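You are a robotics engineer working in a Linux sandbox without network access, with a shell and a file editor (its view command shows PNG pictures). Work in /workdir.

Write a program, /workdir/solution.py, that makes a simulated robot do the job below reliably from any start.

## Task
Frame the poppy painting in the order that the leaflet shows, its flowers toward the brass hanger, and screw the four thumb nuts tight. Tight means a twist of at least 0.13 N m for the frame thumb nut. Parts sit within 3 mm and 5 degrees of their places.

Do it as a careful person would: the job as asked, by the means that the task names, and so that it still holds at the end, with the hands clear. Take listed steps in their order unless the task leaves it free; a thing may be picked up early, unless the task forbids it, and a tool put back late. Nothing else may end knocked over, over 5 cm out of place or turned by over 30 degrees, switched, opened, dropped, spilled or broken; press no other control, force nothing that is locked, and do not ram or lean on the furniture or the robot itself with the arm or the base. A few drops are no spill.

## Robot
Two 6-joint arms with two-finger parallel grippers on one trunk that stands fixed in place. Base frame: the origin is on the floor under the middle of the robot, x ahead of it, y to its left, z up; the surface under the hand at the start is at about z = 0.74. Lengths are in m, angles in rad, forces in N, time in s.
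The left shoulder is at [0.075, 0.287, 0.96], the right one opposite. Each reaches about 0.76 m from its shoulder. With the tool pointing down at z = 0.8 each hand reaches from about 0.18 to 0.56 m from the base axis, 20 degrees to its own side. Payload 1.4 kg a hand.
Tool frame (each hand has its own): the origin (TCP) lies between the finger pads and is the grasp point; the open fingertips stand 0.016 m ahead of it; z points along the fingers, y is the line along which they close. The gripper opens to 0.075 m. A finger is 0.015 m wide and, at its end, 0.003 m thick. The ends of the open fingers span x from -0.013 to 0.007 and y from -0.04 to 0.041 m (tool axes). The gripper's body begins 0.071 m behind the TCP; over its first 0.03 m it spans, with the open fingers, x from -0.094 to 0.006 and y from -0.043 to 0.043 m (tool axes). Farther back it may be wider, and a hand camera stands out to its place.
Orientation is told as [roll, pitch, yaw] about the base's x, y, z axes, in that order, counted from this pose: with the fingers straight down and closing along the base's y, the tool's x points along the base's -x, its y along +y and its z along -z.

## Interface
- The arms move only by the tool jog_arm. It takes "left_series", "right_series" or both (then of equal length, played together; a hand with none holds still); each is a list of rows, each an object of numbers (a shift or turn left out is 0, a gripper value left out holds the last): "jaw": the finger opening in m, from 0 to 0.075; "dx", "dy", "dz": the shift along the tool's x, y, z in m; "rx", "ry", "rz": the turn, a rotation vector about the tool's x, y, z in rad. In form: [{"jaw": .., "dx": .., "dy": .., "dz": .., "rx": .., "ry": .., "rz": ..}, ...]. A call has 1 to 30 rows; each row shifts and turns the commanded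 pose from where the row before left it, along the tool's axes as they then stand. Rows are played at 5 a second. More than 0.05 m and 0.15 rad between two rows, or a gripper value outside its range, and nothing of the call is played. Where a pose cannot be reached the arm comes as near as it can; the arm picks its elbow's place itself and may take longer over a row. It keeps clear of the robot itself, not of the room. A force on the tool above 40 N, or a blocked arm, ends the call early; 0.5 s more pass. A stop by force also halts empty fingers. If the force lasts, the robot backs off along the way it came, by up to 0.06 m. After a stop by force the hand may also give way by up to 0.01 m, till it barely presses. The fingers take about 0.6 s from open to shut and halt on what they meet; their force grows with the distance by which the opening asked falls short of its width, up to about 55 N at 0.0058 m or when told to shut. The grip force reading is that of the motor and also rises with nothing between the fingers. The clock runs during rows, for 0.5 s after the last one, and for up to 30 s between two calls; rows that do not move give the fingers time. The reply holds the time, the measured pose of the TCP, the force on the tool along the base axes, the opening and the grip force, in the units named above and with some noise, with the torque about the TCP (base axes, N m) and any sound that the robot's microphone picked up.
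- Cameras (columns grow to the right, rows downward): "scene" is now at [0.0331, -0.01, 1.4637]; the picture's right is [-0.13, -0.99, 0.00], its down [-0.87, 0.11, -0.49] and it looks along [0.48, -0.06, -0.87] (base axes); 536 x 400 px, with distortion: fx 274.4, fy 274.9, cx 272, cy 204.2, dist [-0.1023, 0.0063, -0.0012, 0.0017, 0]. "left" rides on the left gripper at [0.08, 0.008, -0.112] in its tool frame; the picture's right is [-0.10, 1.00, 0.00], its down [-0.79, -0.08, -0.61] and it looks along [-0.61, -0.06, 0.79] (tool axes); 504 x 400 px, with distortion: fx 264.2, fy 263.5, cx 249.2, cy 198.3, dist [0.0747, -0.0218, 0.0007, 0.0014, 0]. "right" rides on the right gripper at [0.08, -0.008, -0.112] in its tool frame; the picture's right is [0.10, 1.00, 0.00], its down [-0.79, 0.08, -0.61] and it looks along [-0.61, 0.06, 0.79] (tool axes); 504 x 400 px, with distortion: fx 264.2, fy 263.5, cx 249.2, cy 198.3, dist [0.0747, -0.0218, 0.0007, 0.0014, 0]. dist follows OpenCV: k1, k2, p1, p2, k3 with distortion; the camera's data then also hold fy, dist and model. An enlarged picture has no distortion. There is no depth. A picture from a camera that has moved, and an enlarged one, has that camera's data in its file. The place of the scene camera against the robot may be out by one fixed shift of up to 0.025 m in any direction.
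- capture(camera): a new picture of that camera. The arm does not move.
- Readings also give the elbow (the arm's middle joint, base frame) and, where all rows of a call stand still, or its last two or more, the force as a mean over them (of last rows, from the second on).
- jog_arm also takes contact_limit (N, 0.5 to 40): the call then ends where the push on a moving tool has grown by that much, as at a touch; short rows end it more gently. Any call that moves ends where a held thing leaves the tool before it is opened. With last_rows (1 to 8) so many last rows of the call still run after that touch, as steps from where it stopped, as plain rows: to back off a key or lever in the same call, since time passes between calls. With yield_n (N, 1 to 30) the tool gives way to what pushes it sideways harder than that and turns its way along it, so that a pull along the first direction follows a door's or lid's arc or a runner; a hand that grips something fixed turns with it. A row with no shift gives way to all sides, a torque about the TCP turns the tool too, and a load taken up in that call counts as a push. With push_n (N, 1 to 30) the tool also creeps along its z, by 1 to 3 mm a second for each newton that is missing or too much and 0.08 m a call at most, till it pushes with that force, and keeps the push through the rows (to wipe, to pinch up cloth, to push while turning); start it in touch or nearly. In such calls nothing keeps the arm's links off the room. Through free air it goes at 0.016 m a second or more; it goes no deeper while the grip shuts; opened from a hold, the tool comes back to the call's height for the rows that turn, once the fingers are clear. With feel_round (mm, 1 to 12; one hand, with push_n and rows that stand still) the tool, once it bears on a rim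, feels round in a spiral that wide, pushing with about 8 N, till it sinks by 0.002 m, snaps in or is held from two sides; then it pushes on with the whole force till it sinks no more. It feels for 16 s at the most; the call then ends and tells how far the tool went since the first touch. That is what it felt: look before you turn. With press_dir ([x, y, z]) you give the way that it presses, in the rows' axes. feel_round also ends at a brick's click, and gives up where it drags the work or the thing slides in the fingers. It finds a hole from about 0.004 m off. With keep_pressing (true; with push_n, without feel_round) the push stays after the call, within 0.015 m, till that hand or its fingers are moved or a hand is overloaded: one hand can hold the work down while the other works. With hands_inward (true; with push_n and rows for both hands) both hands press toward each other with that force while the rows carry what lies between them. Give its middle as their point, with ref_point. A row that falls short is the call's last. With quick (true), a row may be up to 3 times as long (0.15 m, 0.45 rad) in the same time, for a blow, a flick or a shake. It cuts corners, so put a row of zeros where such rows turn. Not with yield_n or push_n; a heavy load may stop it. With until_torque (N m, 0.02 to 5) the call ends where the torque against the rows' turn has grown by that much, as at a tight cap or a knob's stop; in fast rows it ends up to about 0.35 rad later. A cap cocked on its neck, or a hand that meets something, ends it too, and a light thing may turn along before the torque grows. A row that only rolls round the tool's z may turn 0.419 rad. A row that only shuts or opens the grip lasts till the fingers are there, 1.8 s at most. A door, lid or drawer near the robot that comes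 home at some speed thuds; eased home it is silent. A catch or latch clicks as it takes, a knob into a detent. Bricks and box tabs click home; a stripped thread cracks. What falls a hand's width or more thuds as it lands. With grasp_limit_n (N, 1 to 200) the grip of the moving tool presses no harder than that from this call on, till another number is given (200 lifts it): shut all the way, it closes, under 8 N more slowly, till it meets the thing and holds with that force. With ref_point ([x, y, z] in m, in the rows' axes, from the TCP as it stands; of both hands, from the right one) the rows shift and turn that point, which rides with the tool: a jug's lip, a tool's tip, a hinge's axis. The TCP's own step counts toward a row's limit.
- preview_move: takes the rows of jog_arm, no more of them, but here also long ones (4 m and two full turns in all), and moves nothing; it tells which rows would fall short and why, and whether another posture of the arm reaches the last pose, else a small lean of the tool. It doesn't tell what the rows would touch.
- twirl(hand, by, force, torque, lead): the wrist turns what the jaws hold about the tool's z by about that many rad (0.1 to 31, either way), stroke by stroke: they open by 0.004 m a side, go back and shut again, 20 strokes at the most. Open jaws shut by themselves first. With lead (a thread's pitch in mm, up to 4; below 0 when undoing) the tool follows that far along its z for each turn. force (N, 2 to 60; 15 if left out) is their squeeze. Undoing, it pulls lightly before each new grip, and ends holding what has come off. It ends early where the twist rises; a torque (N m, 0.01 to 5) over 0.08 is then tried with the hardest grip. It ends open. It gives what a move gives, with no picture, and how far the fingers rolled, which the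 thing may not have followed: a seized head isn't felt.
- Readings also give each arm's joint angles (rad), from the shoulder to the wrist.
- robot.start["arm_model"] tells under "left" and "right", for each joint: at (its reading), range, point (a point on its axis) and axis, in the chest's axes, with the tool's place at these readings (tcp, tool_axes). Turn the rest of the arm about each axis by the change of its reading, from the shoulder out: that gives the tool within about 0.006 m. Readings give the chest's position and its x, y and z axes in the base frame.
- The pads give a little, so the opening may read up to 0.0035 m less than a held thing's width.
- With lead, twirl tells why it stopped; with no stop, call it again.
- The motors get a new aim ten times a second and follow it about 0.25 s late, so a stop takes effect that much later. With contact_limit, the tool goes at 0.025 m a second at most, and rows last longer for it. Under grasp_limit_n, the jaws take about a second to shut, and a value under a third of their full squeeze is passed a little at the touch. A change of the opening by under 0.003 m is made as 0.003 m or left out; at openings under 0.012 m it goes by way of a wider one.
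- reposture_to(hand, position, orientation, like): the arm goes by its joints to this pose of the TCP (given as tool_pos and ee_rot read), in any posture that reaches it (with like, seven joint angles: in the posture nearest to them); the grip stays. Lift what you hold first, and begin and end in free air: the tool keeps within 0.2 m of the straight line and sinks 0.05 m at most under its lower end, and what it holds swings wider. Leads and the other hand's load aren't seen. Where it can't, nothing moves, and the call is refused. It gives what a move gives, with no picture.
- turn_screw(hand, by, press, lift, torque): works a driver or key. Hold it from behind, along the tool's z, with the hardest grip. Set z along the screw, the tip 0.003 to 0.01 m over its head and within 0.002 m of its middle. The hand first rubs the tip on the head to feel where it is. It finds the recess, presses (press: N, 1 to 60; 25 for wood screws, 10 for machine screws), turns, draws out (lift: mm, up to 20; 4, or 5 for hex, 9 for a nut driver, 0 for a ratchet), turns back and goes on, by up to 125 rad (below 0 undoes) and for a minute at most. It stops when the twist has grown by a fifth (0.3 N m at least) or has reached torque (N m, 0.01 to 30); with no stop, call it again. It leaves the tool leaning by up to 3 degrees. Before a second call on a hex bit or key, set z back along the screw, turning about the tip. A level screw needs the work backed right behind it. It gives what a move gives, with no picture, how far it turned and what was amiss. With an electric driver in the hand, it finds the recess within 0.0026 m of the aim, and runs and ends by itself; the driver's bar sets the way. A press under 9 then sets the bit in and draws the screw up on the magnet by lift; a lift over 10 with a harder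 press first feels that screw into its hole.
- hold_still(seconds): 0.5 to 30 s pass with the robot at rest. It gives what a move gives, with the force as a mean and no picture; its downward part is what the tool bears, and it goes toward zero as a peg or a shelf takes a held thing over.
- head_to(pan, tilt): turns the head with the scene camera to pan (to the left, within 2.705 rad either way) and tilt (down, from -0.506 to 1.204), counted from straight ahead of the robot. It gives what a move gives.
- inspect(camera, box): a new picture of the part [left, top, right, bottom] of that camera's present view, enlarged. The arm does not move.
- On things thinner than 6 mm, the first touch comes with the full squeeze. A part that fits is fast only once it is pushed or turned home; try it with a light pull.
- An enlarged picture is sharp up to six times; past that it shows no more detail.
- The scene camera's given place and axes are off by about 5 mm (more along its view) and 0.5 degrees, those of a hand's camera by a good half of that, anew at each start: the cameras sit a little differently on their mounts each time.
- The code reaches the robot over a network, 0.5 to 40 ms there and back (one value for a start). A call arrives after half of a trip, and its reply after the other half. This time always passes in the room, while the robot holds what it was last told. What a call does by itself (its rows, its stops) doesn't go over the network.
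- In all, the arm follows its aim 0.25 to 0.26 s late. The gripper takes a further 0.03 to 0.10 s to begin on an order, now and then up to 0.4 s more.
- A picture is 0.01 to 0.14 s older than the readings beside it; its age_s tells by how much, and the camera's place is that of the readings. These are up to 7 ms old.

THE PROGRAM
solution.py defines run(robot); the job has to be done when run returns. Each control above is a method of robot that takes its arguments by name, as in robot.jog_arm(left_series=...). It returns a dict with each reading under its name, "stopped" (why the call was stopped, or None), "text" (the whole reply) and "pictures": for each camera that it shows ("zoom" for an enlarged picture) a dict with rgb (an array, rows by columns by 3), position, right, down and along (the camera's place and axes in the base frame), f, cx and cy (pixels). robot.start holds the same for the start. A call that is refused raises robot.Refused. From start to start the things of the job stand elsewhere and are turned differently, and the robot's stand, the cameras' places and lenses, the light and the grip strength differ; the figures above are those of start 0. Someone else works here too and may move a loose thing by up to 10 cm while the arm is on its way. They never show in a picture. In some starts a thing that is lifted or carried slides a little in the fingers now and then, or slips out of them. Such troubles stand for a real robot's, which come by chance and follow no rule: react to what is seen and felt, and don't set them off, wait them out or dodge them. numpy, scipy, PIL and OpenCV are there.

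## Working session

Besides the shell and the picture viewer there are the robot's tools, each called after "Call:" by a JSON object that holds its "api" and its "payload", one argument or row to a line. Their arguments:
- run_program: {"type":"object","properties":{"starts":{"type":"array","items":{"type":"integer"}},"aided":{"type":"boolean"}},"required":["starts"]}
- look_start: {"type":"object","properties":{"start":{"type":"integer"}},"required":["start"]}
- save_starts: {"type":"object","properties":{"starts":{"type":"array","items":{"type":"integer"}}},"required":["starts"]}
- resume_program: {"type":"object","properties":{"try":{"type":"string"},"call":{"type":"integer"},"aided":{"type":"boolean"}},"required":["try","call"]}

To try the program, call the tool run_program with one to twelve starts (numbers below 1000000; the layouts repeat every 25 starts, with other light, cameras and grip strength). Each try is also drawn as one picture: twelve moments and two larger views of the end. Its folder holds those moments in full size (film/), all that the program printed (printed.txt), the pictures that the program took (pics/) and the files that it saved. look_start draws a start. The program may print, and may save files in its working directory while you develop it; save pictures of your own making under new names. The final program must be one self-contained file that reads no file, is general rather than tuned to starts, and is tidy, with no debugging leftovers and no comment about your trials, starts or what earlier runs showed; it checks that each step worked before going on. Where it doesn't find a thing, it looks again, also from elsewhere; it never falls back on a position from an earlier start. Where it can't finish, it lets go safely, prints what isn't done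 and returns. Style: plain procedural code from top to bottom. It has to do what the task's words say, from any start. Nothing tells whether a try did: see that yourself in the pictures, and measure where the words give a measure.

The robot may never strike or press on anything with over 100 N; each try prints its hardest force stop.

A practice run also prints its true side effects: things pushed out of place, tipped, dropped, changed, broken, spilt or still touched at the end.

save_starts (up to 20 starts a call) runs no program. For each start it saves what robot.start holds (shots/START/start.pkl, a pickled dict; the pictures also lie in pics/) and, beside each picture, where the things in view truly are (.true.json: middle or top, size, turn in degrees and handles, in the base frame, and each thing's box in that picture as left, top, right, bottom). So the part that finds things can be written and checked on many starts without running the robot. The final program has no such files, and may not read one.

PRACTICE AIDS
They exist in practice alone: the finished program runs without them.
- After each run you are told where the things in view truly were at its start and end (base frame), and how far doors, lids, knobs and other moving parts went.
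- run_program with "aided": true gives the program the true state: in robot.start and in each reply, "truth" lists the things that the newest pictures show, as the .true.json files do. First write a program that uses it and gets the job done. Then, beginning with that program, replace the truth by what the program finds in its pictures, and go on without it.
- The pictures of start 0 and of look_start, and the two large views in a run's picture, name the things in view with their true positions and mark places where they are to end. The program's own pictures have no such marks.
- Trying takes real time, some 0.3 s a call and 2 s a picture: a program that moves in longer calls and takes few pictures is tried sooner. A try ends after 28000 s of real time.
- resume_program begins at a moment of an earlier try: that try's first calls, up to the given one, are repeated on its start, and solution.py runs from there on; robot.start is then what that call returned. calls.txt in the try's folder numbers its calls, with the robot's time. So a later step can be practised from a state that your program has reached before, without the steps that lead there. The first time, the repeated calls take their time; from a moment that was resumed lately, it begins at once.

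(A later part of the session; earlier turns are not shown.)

```bash
cd /workdir/dev && cat plan.py act.py find.py
```

```text
# ---------------------------------------------------------------- what the hands can reach

TIP = 0.0168
FINGER = np.array([[-0.046, -0.093, 0.025], [-0.033, -0.053, 0.019], [-0.0135, -0.033, 0.011], [0.005, -0.016, 0.006],
                   [TIP, -0.005, 0.0035]])
LAYERS = ['painting', 'red', 'cream', 'gilt', 'pane', 'frame']
SEAT = {'painting': 0.008, 'red': 0.011, 'cream': 0.014, 'gilt': 0.017, 'pane': 0.020, 'frame': WALL_H}
OVERLAP, PINCH_JAW = 0.012, 0.026
DIPS, TILTS = np.radians([28, 33, 38, 44, 50]), np.radians([14, 18, 22, 27, 33])


def hand_points(jaw):
    """Points on the surface of the fingers, the gripper's body, its camera and the wrist, in tool axes."""
    points = []
    for z in np.r_[np.arange(TIP, -0.01, -0.005), -0.016, -0.024, -0.033, -0.046]:
        back, thick = (np.interp(z, FINGER[:, 0], FINGER[:, k]) for k in (1, 2))
        points += itertools.product(np.linspace(back, 0.006, 2 + int(-back / 0.012)),
                                    [s * (jaw / 2 + y) for s in (1, -1) for y in (0, thick)], [z])
    half = max(0.045, 0.032 + jaw / 2)
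    points += itertools.product(np.linspace(-0.094, 0.008, 6), np.linspace(-half, half, 3), (-0.055, -0.072, -0.09))
    points += itertools.product((0.066, 0.094), (-0.022, 0, 0.022), (-0.104, -0.132))
    points += [(-0.044 + 0.033 * np.cos(a), 0.033 * np.sin(a), z) for a in np.arange(8) * np.pi / 4
               for z in (-0.12, -0.15, -0.18, -0.21)]
    return np.array(points)


def solids(thing):
    """Low and high corners of boxes that enclose a part."""
    if thing['kind'] == 'pane':
        return np.array([[-SHEET_X, -SHEET_Y, 0, SHEET_X, SHEET_Y, THICK['pane']]])
    rods = [[x - r, y - r, z0, x + r, y + r, z1 + 0.002] for x, y, r, z0, z1, _ in thing['rods']]
    return np.array(list(thing['blocks'][:, :6]) + rods)


def distance(X, things, far=0.02):
    """How far points are from the nearest of the things, up to a limit."""
    flat_X = X.reshape(-1, 3)
    d = np.full(len(flat_X), far)
    for thing in things:
        boxes = solids(thing)
        low, high = boxes[:, :3].min(0), boxes[:, 3:].max(0)
        corners = apply(thing['T'], list(itertools.product(*zip(low, high))))
        near = np.nonzero(flat_X[:, 2] < corners[:, 2].max() + far)[0]
        near = near[((flat_X[near, :2] > corners.min(0)[:2] - far) & (flat_X[near, :2] < corners.max(0)[:2] + far)).all(1)]
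        P = apply(inv(thing['T']), flat_X[near])
        for b in boxes:
            outside = np.maximum(b[:3] - P, P - b[3:])
            d[near] = np.minimum(d[near], norm(np.maximum(outside, 0), axis=1) + np.minimum(outside.max(1), 0))
    return d.reshape(X.shape[:-1])


def clearance(poses, jaw, things):
    """The room round the hand at each pose. The farther a point is from the fingertips, the more it needs."""
    points = hand_points(jaw)
    X = points @ np.swapaxes(poses[..., :3, :3], -1, -2) + poses[..., None, :3, 3]
    above_table = np.where(points[:, 2] > 0.004, 0.002, 0) + X[..., 2] - TABLE
    return (np.minimum(distance(X, things), above_table) - 0.025 * (TIP - points[:, 2])).min(-1)


def ease(hand, stages):
    """How well candidates can be carried out, from 1 (easily) down to 0 and below (not at all).

    Each stage holds the candidates' tool poses, the jaws' opening and the things to keep clear of.
    """
    score = np.ones(np.broadcast_shapes(*[poses.shape[:-2] for poses, _, _ in stages]))
    for poses, _, _ in stages:
        score = np.minimum(score, (inverse(hand, poses)[1] - 0.08) / 0.25)
    for poses, jaw, things in stages:
        able = score > 0
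        if things is not None and able.any():
            room = clearance(np.broadcast_to(poses, score.shape + (4, 4))[able], jaw, things)
            score[able] = np.minimum(score[able], room / 0.002)
    return score


def edge_frame(side, half_x=SHEET_X, half_y=SHEET_Y):
    """The middle of one of a part's four lower edges, with x pointing inward."""
    return pose(R=rz(side * np.pi / 2)) @ pose([-(half_x, half_y)[side % 2], 0, 0])


def half_length(side):
    return (SHEET_X, SHEET_Y)[side % 2]


def border_grips(kind):
    """Ways to take a part by its border from above: tool poses in the part's axes, with width and awkwardness."""
    grips = []
    size, spots, low = (FRAME_X, FRAME_Y), (0.0, -0.007, 0.007), 0.002
    if kind == 'back':
        widths, spots, low = (WALL_W, WALL_W), (-0.036, 0.036), 0.011
    elif kind == 'frame':
        widths, spots = (FRAME_X - WINDOW_X, FRAME_Y - WINDOW_Y), (0.0, -0.025, 0.025)
    else:
        widths, size, low = BORDER[kind], (SHEET_X, SHEET_Y), -0.0025
    for side, way, lean, spot in itertools.product(range(4), (1, -1), np.radians([-20, -5, 10, 20, 30, 38, 45]), spots):
        R, width = tool_axes(way * np.pi / 2, lean), widths[side % 2]
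        tips = np.array([[x, 0, TIP] for x in (-0.005, 0.006)]) @ R.T
        G = pose([width / 2, spot - tips[:, 1].mean(), low - tips[:, 2].min()], R)
        grips.append(SimpleNamespace(T=edge_frame(side, *size) @ G, side=side, width=width,
                                     cost=0.3 * abs(lean - 0.2) + 3 * abs(spot) + 0.03 * (side % 2 == 0)))
    return grips


def pinch_grips(kind):
    """Ways to take a sheet by its faces: tool poses in the axes of the edge that is held."""
    grips = []
    for side, top, slant, spot in itertools.product(range(4), (1, -1), np.radians([0, -15, 15, -30, 30, -42, 42]), (0, -0.01, 0.01)):
        R = rz(slant) @ np.array([[0, 0, 1], [top, 0, 0], [0, top, 0]])
        G = pose([OVERLAP, spot, THICK[kind] / 2] - TIP * R[:, 2], R)
        grips.append(SimpleNamespace(T=edge_frame(side) @ G, G=G, side=side, cost=0.4 * abs(slant) + 5 * abs(spot)))
    return grips


def tipped(side, tilt, roll=0.0):
    """A sheet raised at one side, and rolled, about a corner of its opposite edge."""
    corner = edge_frame(side) @ pose([2 * half_length(side), -np.sign(roll) * half_length(side + 1), 0])
    return corner @ pose(R=spin(0, roll) @ spin(1, tilt)) @ inv(corner)


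def under_edge(grip, dip, jaw, tilt=0.0):
    """An open pinch, turned down by dip, whose lower finger bears the edge of a sheet that is tipped by tilt."""
    edge = edge_frame(grip.side)
    raised = (tipped(grip.side, tilt) @ edge)[:3, 3] - edge[:3, 3]
    return shifted(edge @ pose(R=spin(1, dip)) @ pose([0, 0, max(jaw / 2 - grip.G[2, 3], 0)]) @ grip.G, raised)


def scoop(grip, dip, back=0.0):
    """The open pinch with its lower fingertip just over the table, under the edge of a sheet on its rest."""
    T = under_edge(grip, dip, PINCH_JAW)
    low = apply(T, hand_points(PINCH_JAW)[:8])[:, 2].min()
    return shifted(T, UP * min(0.0015 - REST_H - low, 0) - back * edge_frame(grip.side)[:3, 0])


def best_of(score, angles, cost):
    best = (score - cost).argmax(1)
    return score[np.arange(len(score)), best], angles[best]


def pinch_picks(hand, grips, T, things):
    """For each grip, the ease of picking a sheet up, the dip to scoop with and the tilt to close at."""
    low = T @ np.array([[scoop(g, dip) for dip in DIPS] for g in grips])
    out = shifted(low, -0.018 * (T @ np.array([edge_frame(g.side) for g in grips]))[:, None, :3, 0])
    high = T @ np.array([[tipped(g.side, tilt) @ g.T for tilt in TILTS] for g in grips])
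    a, dips = best_of(ease(hand, [(low, PINCH_JAW, things), (out, PINCH_JAW, things), (shifted(out, 0.04 * UP), 0, None)]),
                      DIPS, 0.4 * DIPS)
    b, tilts = best_of(ease(hand, [(high, 0.006, things), (shifted(high, 0.04 * UP), 0, None)]), TILTS, 0.4 * TILTS)
    return np.minimum(a, b), dips, tilts


def letting_go(name, side):
    """The tilt at which the lower fingertip still clears the wall."""
    return np.arcsin((WALL_H + 0.008 - SEAT[name]) / (2 * half_length(side)))


def pinch_places(hand, name, grips, seat, things):
    """For each grip, the ease of laying a sheet in, the dip to let go with and the tilt to come in at."""
    low = seat @ np.array([[under_edge(g, dip, 0.02, letting_go(name, g.side)) for dip in DIPS[2:]] for g in grips])
    high = seat @ np.array([[tipped(g.side, tilt) @ g.T for tilt in TILTS] for g in grips])
    a, dips = best_of(ease(hand, [(low, 0.02, things), (low @ pose([0, 0, -0.025]), 0, None)]), DIPS[2:],
                      0.4 * np.abs(DIPS[2:] - 0.78))
    b, tilts = best_of(ease(hand, [(shifted(high, -0.003 * UP), 0.013, things), (shifted(high, 0.04 * UP), 0, None)]),
                       TILTS, 0.4 * TILTS)
    return np.minimum(a, b), dips, tilts


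def border_picks(hand, grips, T, things):
    score = np.zeros(len(grips))
    for width in {g.width for g in grips}:
        some = np.array([g.width == width for g in grips])
        G = T @ np.array([g.T for g in grips])[some]
        score[some] = ease(hand, [(G, width + 0.009, things), (shifted(G, 0.05 * UP), 0, None)])
    return score


def pushes(side, spot, start):
    """Shut fingers in a gap of the wall, start outside the pocket: tool poses in the back's axes, and their awkwardness."""
    z = np.arange(TIP, -0.006, -0.001)
    back, thick = (np.interp(z, FINGER[:, 0], FINGER[:, k]) for k in (1, 2))
    tips = np.vstack([np.column_stack([x + 0 * z, s * thick, z]) for x in (back, 0.006) for s in (1, -1)])
    poses, costs = [], []
    for heading, lean in itertools.product(np.arange(24) * np.pi / 12, (0.0, 0.2, 0.4, 0.6, 0.75)):
        R = tool_axes(heading, lean)
        X = tips @ R.T
        height = X[:, 2] - X[:, 2].min()
        lead = X[height < 0.006][X[height < 0.006, 0].argmax()]
        poses.append(pose([-start - lead[0], spot - X[height < 0.006, 1].mean(), WALL_H - 0.004 - X[:, 2].min()], R))
        costs.append(100 * (lead[0] - X[height < 0.002, 0].max()) + 0.2 * abs(lean - 0.3))
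    return edge_frame(side) @ np.array(poses), np.array(costs)

# ---------------------------------------------------------------- going about

def obstacles(but=()):
    return scenery(but) + W.room


def corners_of(name):
    boxes = solids(W.parts[name])
    return np.array(list(itertools.product(*zip(boxes[:, :3].min(0), boxes[:, 3:].max(0)))))


def travel(hand, T, jaw=None):
    """Swing by the joints to a pose, raised on the way as far as hand and load need to pass over things."""
    arm = W.arms[hand]
    start = arm.goal.copy()
    arm.fix = np.eye(4)
    end = joints_for(hand, T)[0]
    rough = [forward(hand, start + (end - start) * s) for s in np.linspace(0, 1, 9)]
    length = sum(max(norm(gap(a, b)[:3]), 0.33 * norm(gap(a, b)[3:])) for a, b in zip(rough, rough[1:]))
    share = np.linspace(0, 1, int(length / (0.025 if arm.load else 0.035)) + 4)
    poses = np.array([modelled(hand, start + (end - start) * s, 0, arm.model) for s in 0.5 * share + 0.5 * share ** 2 * (3 - 2 * share)])
    points, things = hand_points(arm.jaw), obstacles(arm.load[:1] if arm.load else ())
    if arm.load:
        low, high = corners_of(arm.load[0])[[0, -1]]
        spread = np.stack(np.meshgrid(*[np.linspace(a, b, n) for a, b, n in zip(low, high, (11, 9, 2))]), -1)
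        points = np.vstack([points, apply(arm.load[1], spread.reshape(-1, 3))])
    X = points @ np.swapaxes(poses[:, :3, :3], 1, 2) + poses[:, None, :3, 3]
    lifts = np.arange(0, 0.16, 0.015)
    room = np.array([np.minimum(distance(X + lift * UP, things), X[..., 2] + lift - TABLE - 0.015).min(1) for lift in lifts])
    wanted = np.minimum(0.018, np.interp(share, [0, 0.25, 0.75, 1], [room[0, 0], 0.018, 0.018, room[0, -1]]))
    lift = lifts[np.minimum(room - wanted + 0.001, 0).argmax(0)]
    lift = np.array([(lift - 0.015 * np.abs(np.arange(len(lift)) - k)).max() for k in range(len(lift))])
    path = [joints_for(hand, shifted(P, up * UP))[0] for P, up in zip(poses, lift)]
    path += [joints_for(hand, shifted(T, up * UP))[0] for up in np.arange(lift[-1] - 0.015, -0.001, -0.015)]
    trail('travel', hand, T[:3, 3] * 1000, lift=lift.max(), room=(room - wanted).max(0).min(), margin=joints_for(hand, T)[1])
    stop = follow(hand, path, jaw)
    take_up_miss(hand, 0.6)
    return stop


def hand_views(hand, views):
    return [dict(view, T=tool(hand) @ W.arms[hand].camera) for view in views]


def refit(name, views, spread, reaches=(8, 5, 3, 2), pivot=(0, 0, 0)):
    """Lay a part's outline on the pictures. spread holds how far it may move along and about its own axes."""
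    thing = W.parts[name]
    axes = np.kron(np.eye(2), thing['T'][:3, :3])
    covariance = axes @ np.diag(np.maximum(spread, 1e-5) ** 2) @ axes.T
    motion, share, count, _ = align(views, [thing], scenery([name]), apply(thing['T'], pivot), covariance, reaches)
    trail('refit', name, gap(thing['T'], motion @ thing['T']) * 1000, share=share, count=count, views=views,
          things=([dict(thing, T=motion @ thing['T'])], scenery([name])))
    if share > 0.4 and count > 20:
        thing['T'] = motion @ thing['T']
    return share * (count > 20)


def sight(hand, name, first=False):
    """Look with a hand's camera, and make the hand's pose agree with a part's."""
    view = capture(hand)
    if first:
        locate(hand, [view], wide=0.06, study=True)
        refit(name, hand_views(hand, [view]), [0.005, 0.005, 0, 0, 0, 0.04], (12, 8, 5, 3))
    locate(hand, [view], [name])
    return hand_views(hand, [view])


def scene_view(points):
    return enlarge('scene', W.scene, points, 0.08)


def hold(hand, name):
    W.arms[hand].load = (name, inv(tool(hand)) @ W.parts[name]['T'])


def in_pocket(name):
    D = inv(W.parts['back']['T']) @ W.parts[name]['T']
    return np.r_[D[:3, 3] - [0, 0, SEAT[name]], D[2, :2], wrap(yaw_of(D), np.pi)]



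# ---------------------------------------------------------------- finding the parts on the table

CELL = 0.002
GRID = np.stack(np.meshgrid(np.arange(0.13, 0.9, CELL), np.arange(-0.66, 0.62, CELL), indexing='ij'), -1)


def ramp(value, low, high):
    return np.clip((value - low) / (high - low), 0, 1).astype(np.float32)


def from_above(views, z):
    """The table seen from above at a height: the log of each cell's colour over the bare table's."""
    X = np.dstack([GRID, np.full(GRID.shape[:2], z)])
    image, best = np.zeros(X.shape, np.float32), np.zeros(X.shape[:2])
    for view in views:
        uv, size = project(view, X), np.array(view['rgb'].shape[1::-1])
        merit = view['f'][0] * np.clip(np.minimum(uv, size - 1 - uv).min(-1), 0, 30)
        colour = np.log(sample(cv2.GaussianBlur(view['rgb'], (0, 0), 0.6), uv) + 4)
        both = (merit > 0) & (best > 0) & (image[..., 1] > 4.2)
        if both.any():
            colour += np.median((image - colour)[both], 0)
        image, best = np.where((merit > best)[..., None], colour, image), np.maximum(best, merit)
    x, y = GRID[..., 0] - 0.5, GRID[..., 1]
    waves = np.stack([1 + 0 * x, x, y, x * x, x * y, y * y], -1)
    middle = (np.abs(x) < 0.25) & (np.abs(y) < 0.42)
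    table = np.median(image[middle], 0)
    for limit in (0.25, 0.16, 0.12):
        change = image - table
        bare = (np.abs(change.mean(-1)) < limit) & (np.ptp(change, axis=-1) < limit) & (np.abs(y) < 0.55) & (x < 0.35)
        table = waves @ np.linalg.lstsq(waves[bare][::7], image[bare][::7], rcond=None)[0]
    return (image - table).astype(np.float32)


def evidence(image):
    """How much each cell looks like each material, from 0 to 1."""
    r, g, b = np.moveaxis(image, -1, 0)
    green = g - r - cv2.medianBlur(g - r, 5)
    return {'red': ramp(r - g, 0.55, 0.85), 'yellow': ramp(g - b, 0.45, 0.8), 'blue': ramp(b - r, 0.8, 1.2),
            'white': ramp(b, -0.05, 0.15) * ramp(b - r, 0.05, 0.14),
            'walnut': ramp(-g, 0.45, 0.75) * ramp(r - g, 0.05, 0.2) * ramp(g - r, -0.8, -0.6),
            'green': ramp(green, 0.02, 0.1) * ramp(g - r, 0.02, 0.1)}


def cells_in(T, cells=GRID):
    """The sizes of the x and the y of cells, in a part's axes."""
    return np.moveaxis(np.abs((cells - T[:2, 3]) @ T[:2, :2]), -1, 0)


def pattern(kind, yaw):
    """Weights that sum a part's material where it should be, less where it should not."""
    half = int((0.03 if kind == 'nut' else 0.135) / CELL)
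    x, y = cells_in(pose(R=rz(yaw)), (np.stack(np.mgrid[-half:half + 1, -half:half + 1], -1)) * CELL)
    large = kind in ('frame', 'back')
    depth = np.minimum((FRAME_X if large else SHEET_X) - x, (FRAME_Y if large else SHEET_Y) - y)
    width = {'frame': 0.028, 'back': WALL_W, 'pane': 0.003, 'painting': 0.02}.get(kind) or BORDER.get(kind, [1])[0]
    if kind == 'nut':
        depth = NUT_R - np.hypot(x, y)
    on = (depth > -0.001) & (depth < width)
    outside, inside = (depth < -0.004) & (depth > -0.012), (depth > width + 0.004) & (depth < width + 0.018)
    if kind == 'back':
        gaps = (x < GAP_X) | (y < GAP_Y)
        on, inside = on & ~gaps, (depth > 0) & ((x < GAP_X - 0.005) | (y < GAP_Y - 0.005)) & (depth < width)
    if kind == 'painting':
        on, inside = depth > 0, inside & False
    return (on / on.sum() - 0.7 * outside / outside.sum() - 0.7 * inside / max(inside.sum(), 1)).astype(np.float32)


def covered(T, half_x, half_y):
    x, y = cells_in(T)
    return (x < half_x) & (y < half_y)


MATERIAL = {'frame': 'walnut', 'back': 'walnut', 'red': 'red', 'gilt': 'yellow', 'cream': 'white', 'painting': 'white',
            'pane': 'green', 'nut': 'yellow'}


def spot(kind, maps, z, allowed=True):
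    """The pose at which a part's pattern fits best, and how well, from 0 to 1."""
    best = (0.0, pose())
    for yaw in [0.0] if kind == 'nut' else np.radians(np.arange(0, 180, 2 if kind == 'pane' else 4)):
        score = cv2.filter2D(maps[MATERIAL[kind]], -1, pattern(kind, yaw), borderType=cv2.BORDER_CONSTANT) * allowed
        k = np.unravel_index(score.argmax(), score.shape)
        if score[k] > best[0]:
            best = (score[k], flat(*GRID[k], z, yaw))
    return best


def upright(kind, T, maps, image):
    """The pose turned so that its y points to the hanger or the flowers, and how clearly that shows."""
    if kind == 'back':
        tabs = [maps['yellow'][covered(T @ pose([0, s * (FRAME_Y + 0.014), 0]), 0.014, 0.014)].mean() for s in (1, -1)]
        lead = (tabs[0] - tabs[1]) / 0.15
    else:
        inside = covered(T, SHEET_X - 0.008, SHEET_Y - 0.008)
        r, g, b = (image[inside] - np.median(image[inside], 0)).T
        y = (GRID[inside] - T[:2, 3]) @ T[:2, 1]
        lead = np.subtract(*[np.average(y, weights=w + 1e-6) for w in (ramp(r - g, 0.2, 0.5), ramp(g - (r + b) / 2, 0.03, 0.1) * (g > r))]) / 0.008
    return T @ flat(0, 0, 0, np.pi * (lead < 0)), abs(lead)


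def box(T, *sides):
    return {'kind': 'box', 'T': T, 'blocks': np.array([block(*sides, 'unsure')]), 'rods': np.zeros((0, 6))}


def footprint(name, margin):
    low, high = corners_of(name)[[0, -1]]
    return covered(W.parts[name]['T'] @ pose((low + high) / 2), *(high - low)[:2] / 2 + margin)


def find_room(maps, free):
    """What the arms keep clear of: the robot's own stand, the side wall, the leaflet and other people's things."""
    widest = max(apply(W.parts[n]['T'], corners_of(n))[:, 1].max() for n in W.parts)
    room = [box(pose(), -0.3, 0.17, -0.43, 0.43, 0.7, 0.9), box(pose(), -0.3, 1, max(0.43, widest + 0.02), 1, 0.7, 1.5)]
    paper = cv2.morphologyEx(((maps['white'] > 0.5) & free).astype(np.uint8), cv2.MORPH_CLOSE, np.ones((9, 9)))
    paper = cv2.morphologyEx(paper, cv2.MORPH_OPEN, np.ones((7, 45))) * (GRID[..., 0] > 0.5) * (np.abs(GRID[..., 1]) < 0.42)
    foot = np.where(paper, GRID[..., 0], 0.9).min(0)
    x, y = foot.min(), GRID[0, foot < foot.min() + 0.04, 1]
    room.append(box(pose([x - 0.003, 0, TABLE], ry(0.45)), 0, 0.1, y.min(), y.max(), 0, 0.3))
    free &= (GRID[..., 0] < x) | (GRID[..., 1] < y.min() - 0.01)
    count, labels = cv2.connectedComponents(cv2.dilate(((maps['red'] + maps['blue'] > 0.5) & free).astype(np.uint8), np.ones((3, 3))))
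    for k in range(1, count):
        middle, size, angle = cv2.minAreaRect(GRID[labels == k].astype(np.float32))
        if min(size) > 0.018:
            a, b = np.array(size) / 2 + 0.02 * np.eye(2)[np.argmax(size)]
            room.append(box(flat(*middle, TABLE, np.radians(angle)), -a, a, -b, b, 0, 0.022))
    return room


def views_of(name, views):
    """The enlarged views that show most of a part."""
    X = apply(W.parts[name]['T'], corners_of(name))
    shown = np.array([in_view(view, project(view, X), 4).mean() for view in views])
    return [views[k] for k in np.argsort(-shown)[:1 if shown.max() == 1 else 3] if shown[k] > 0] or views


def level_scene(views):
    """Correct the scene camera's height and tilt until the parts, by their apparent sizes, lie on the table."""
    middle, rows, heights = np.array([0.45, 0.0, TABLE]), list(np.diag([0.1, 0.25, 0.25])), [0.0] * 3
    for name in ['back'] + LAYERS:
        thing = W.parts[name]
        motion, share, _, _ = align(views_of(name, views), [thing], scenery([name]), thing['T'][:3, 3],
                                    [0.02, 0.02, 0.02, 1e-5, 1e-5, 0.04], (10, 6, 3, 2))
        place = (motion @ thing['T'])[:3, 3]
        rows.append(share * np.r_[1, place[:2] - middle[:2]])
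        heights.append(share * (place[2] - thing['T'][2, 3]))
    up, slope_x, slope_y = np.linalg.lstsq(np.array(rows), heights, rcond=None)[0]
    trail('level', np.array(heights[3:]) * 1000, np.array([up, slope_x, slope_y]) * 1000)
    before, after = W.scene['T'], inv(about(middle, turn([slope_y, -slope_x, 0]), up * UP)) @ W.scene['T']
    for thing in scenery():
        uv = project(dict(W.scene, T=before), thing['T'][:3, 3])
        thing['T'] = pose(on_level(dict(W.scene, T=after), uv, thing['T'][2, 3]), thing['T'][:3, :3])
    for view in views + [W.scene]:
        view['T'] = after


def find_parts(views):
    """Place the back, the layers and their rests. Returns the names of those that did not show."""
    image, missing = from_above([W.scene] + views, TABLE + REST_H + 0.003), []
    maps, free = evidence(image), GRID[..., 0] < 0.78
    for name in ('frame', 'back', 'red', 'gilt', 'cream', 'painting', 'pane'):
        score, T = spot(name, maps, TABLE + REST_H * (name in THICK), free)
        if name in ('back', 'painting'):
            T, lead = upright(name, T, maps, image)
            score *= lead > 0.5
        if score < (0.2 if name == 'pane' else 0.45):
            missing.append(name)
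        W.parts[name] = part(name, T)
        free &= ~footprint(name, 0.03)
        trail('spot', name, T[:2, 3] * 1000, np.degrees(yaw_of(T)), score=score)
    for _ in range(0 if missing else 2):
        level_scene(views)
    for name in ['back'] + LAYERS:
        refit(name, views_of(name, views), [0.004, 0.004, 0, 0, 0, 0.03])
        if name in THICK:
            W.parts[name + ' rest'] = part('rest', shifted(W.parts[name]['T'], -REST_H * UP))
    return missing


def find_nuts(views, count):
    """Place the loose nuts, and what else stands about. Returns whether there are as many as expected."""
    for name in [n for n in W.parts if W.parts[n]['kind'] == 'nut']:
        del W.parts[name]
    maps = evidence(from_above([W.scene] + views, TABLE + 0.009))
    free = ~np.any([footprint(n, 0.008) for n in W.parts if W.parts[n]['kind'] != 'rest'], 0)
    W.room = find_room(maps, free)
    for k in range(count):
        score, T = spot('nut', maps, TABLE, free)
        trail('spot nut', T[:2, 3] * 1000, score=score)
        if score < 0.4:
            return False
        W.parts[f'nut {k}'] = part('nut', T)
        free &= ~footprint(f'nut {k}', 0.008)
        refit(f'nut {k}', views_of(f'nut {k}', views), [0.003, 0.003, 0, 0, 0, 0], (5, 3, 2))
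    return True
```

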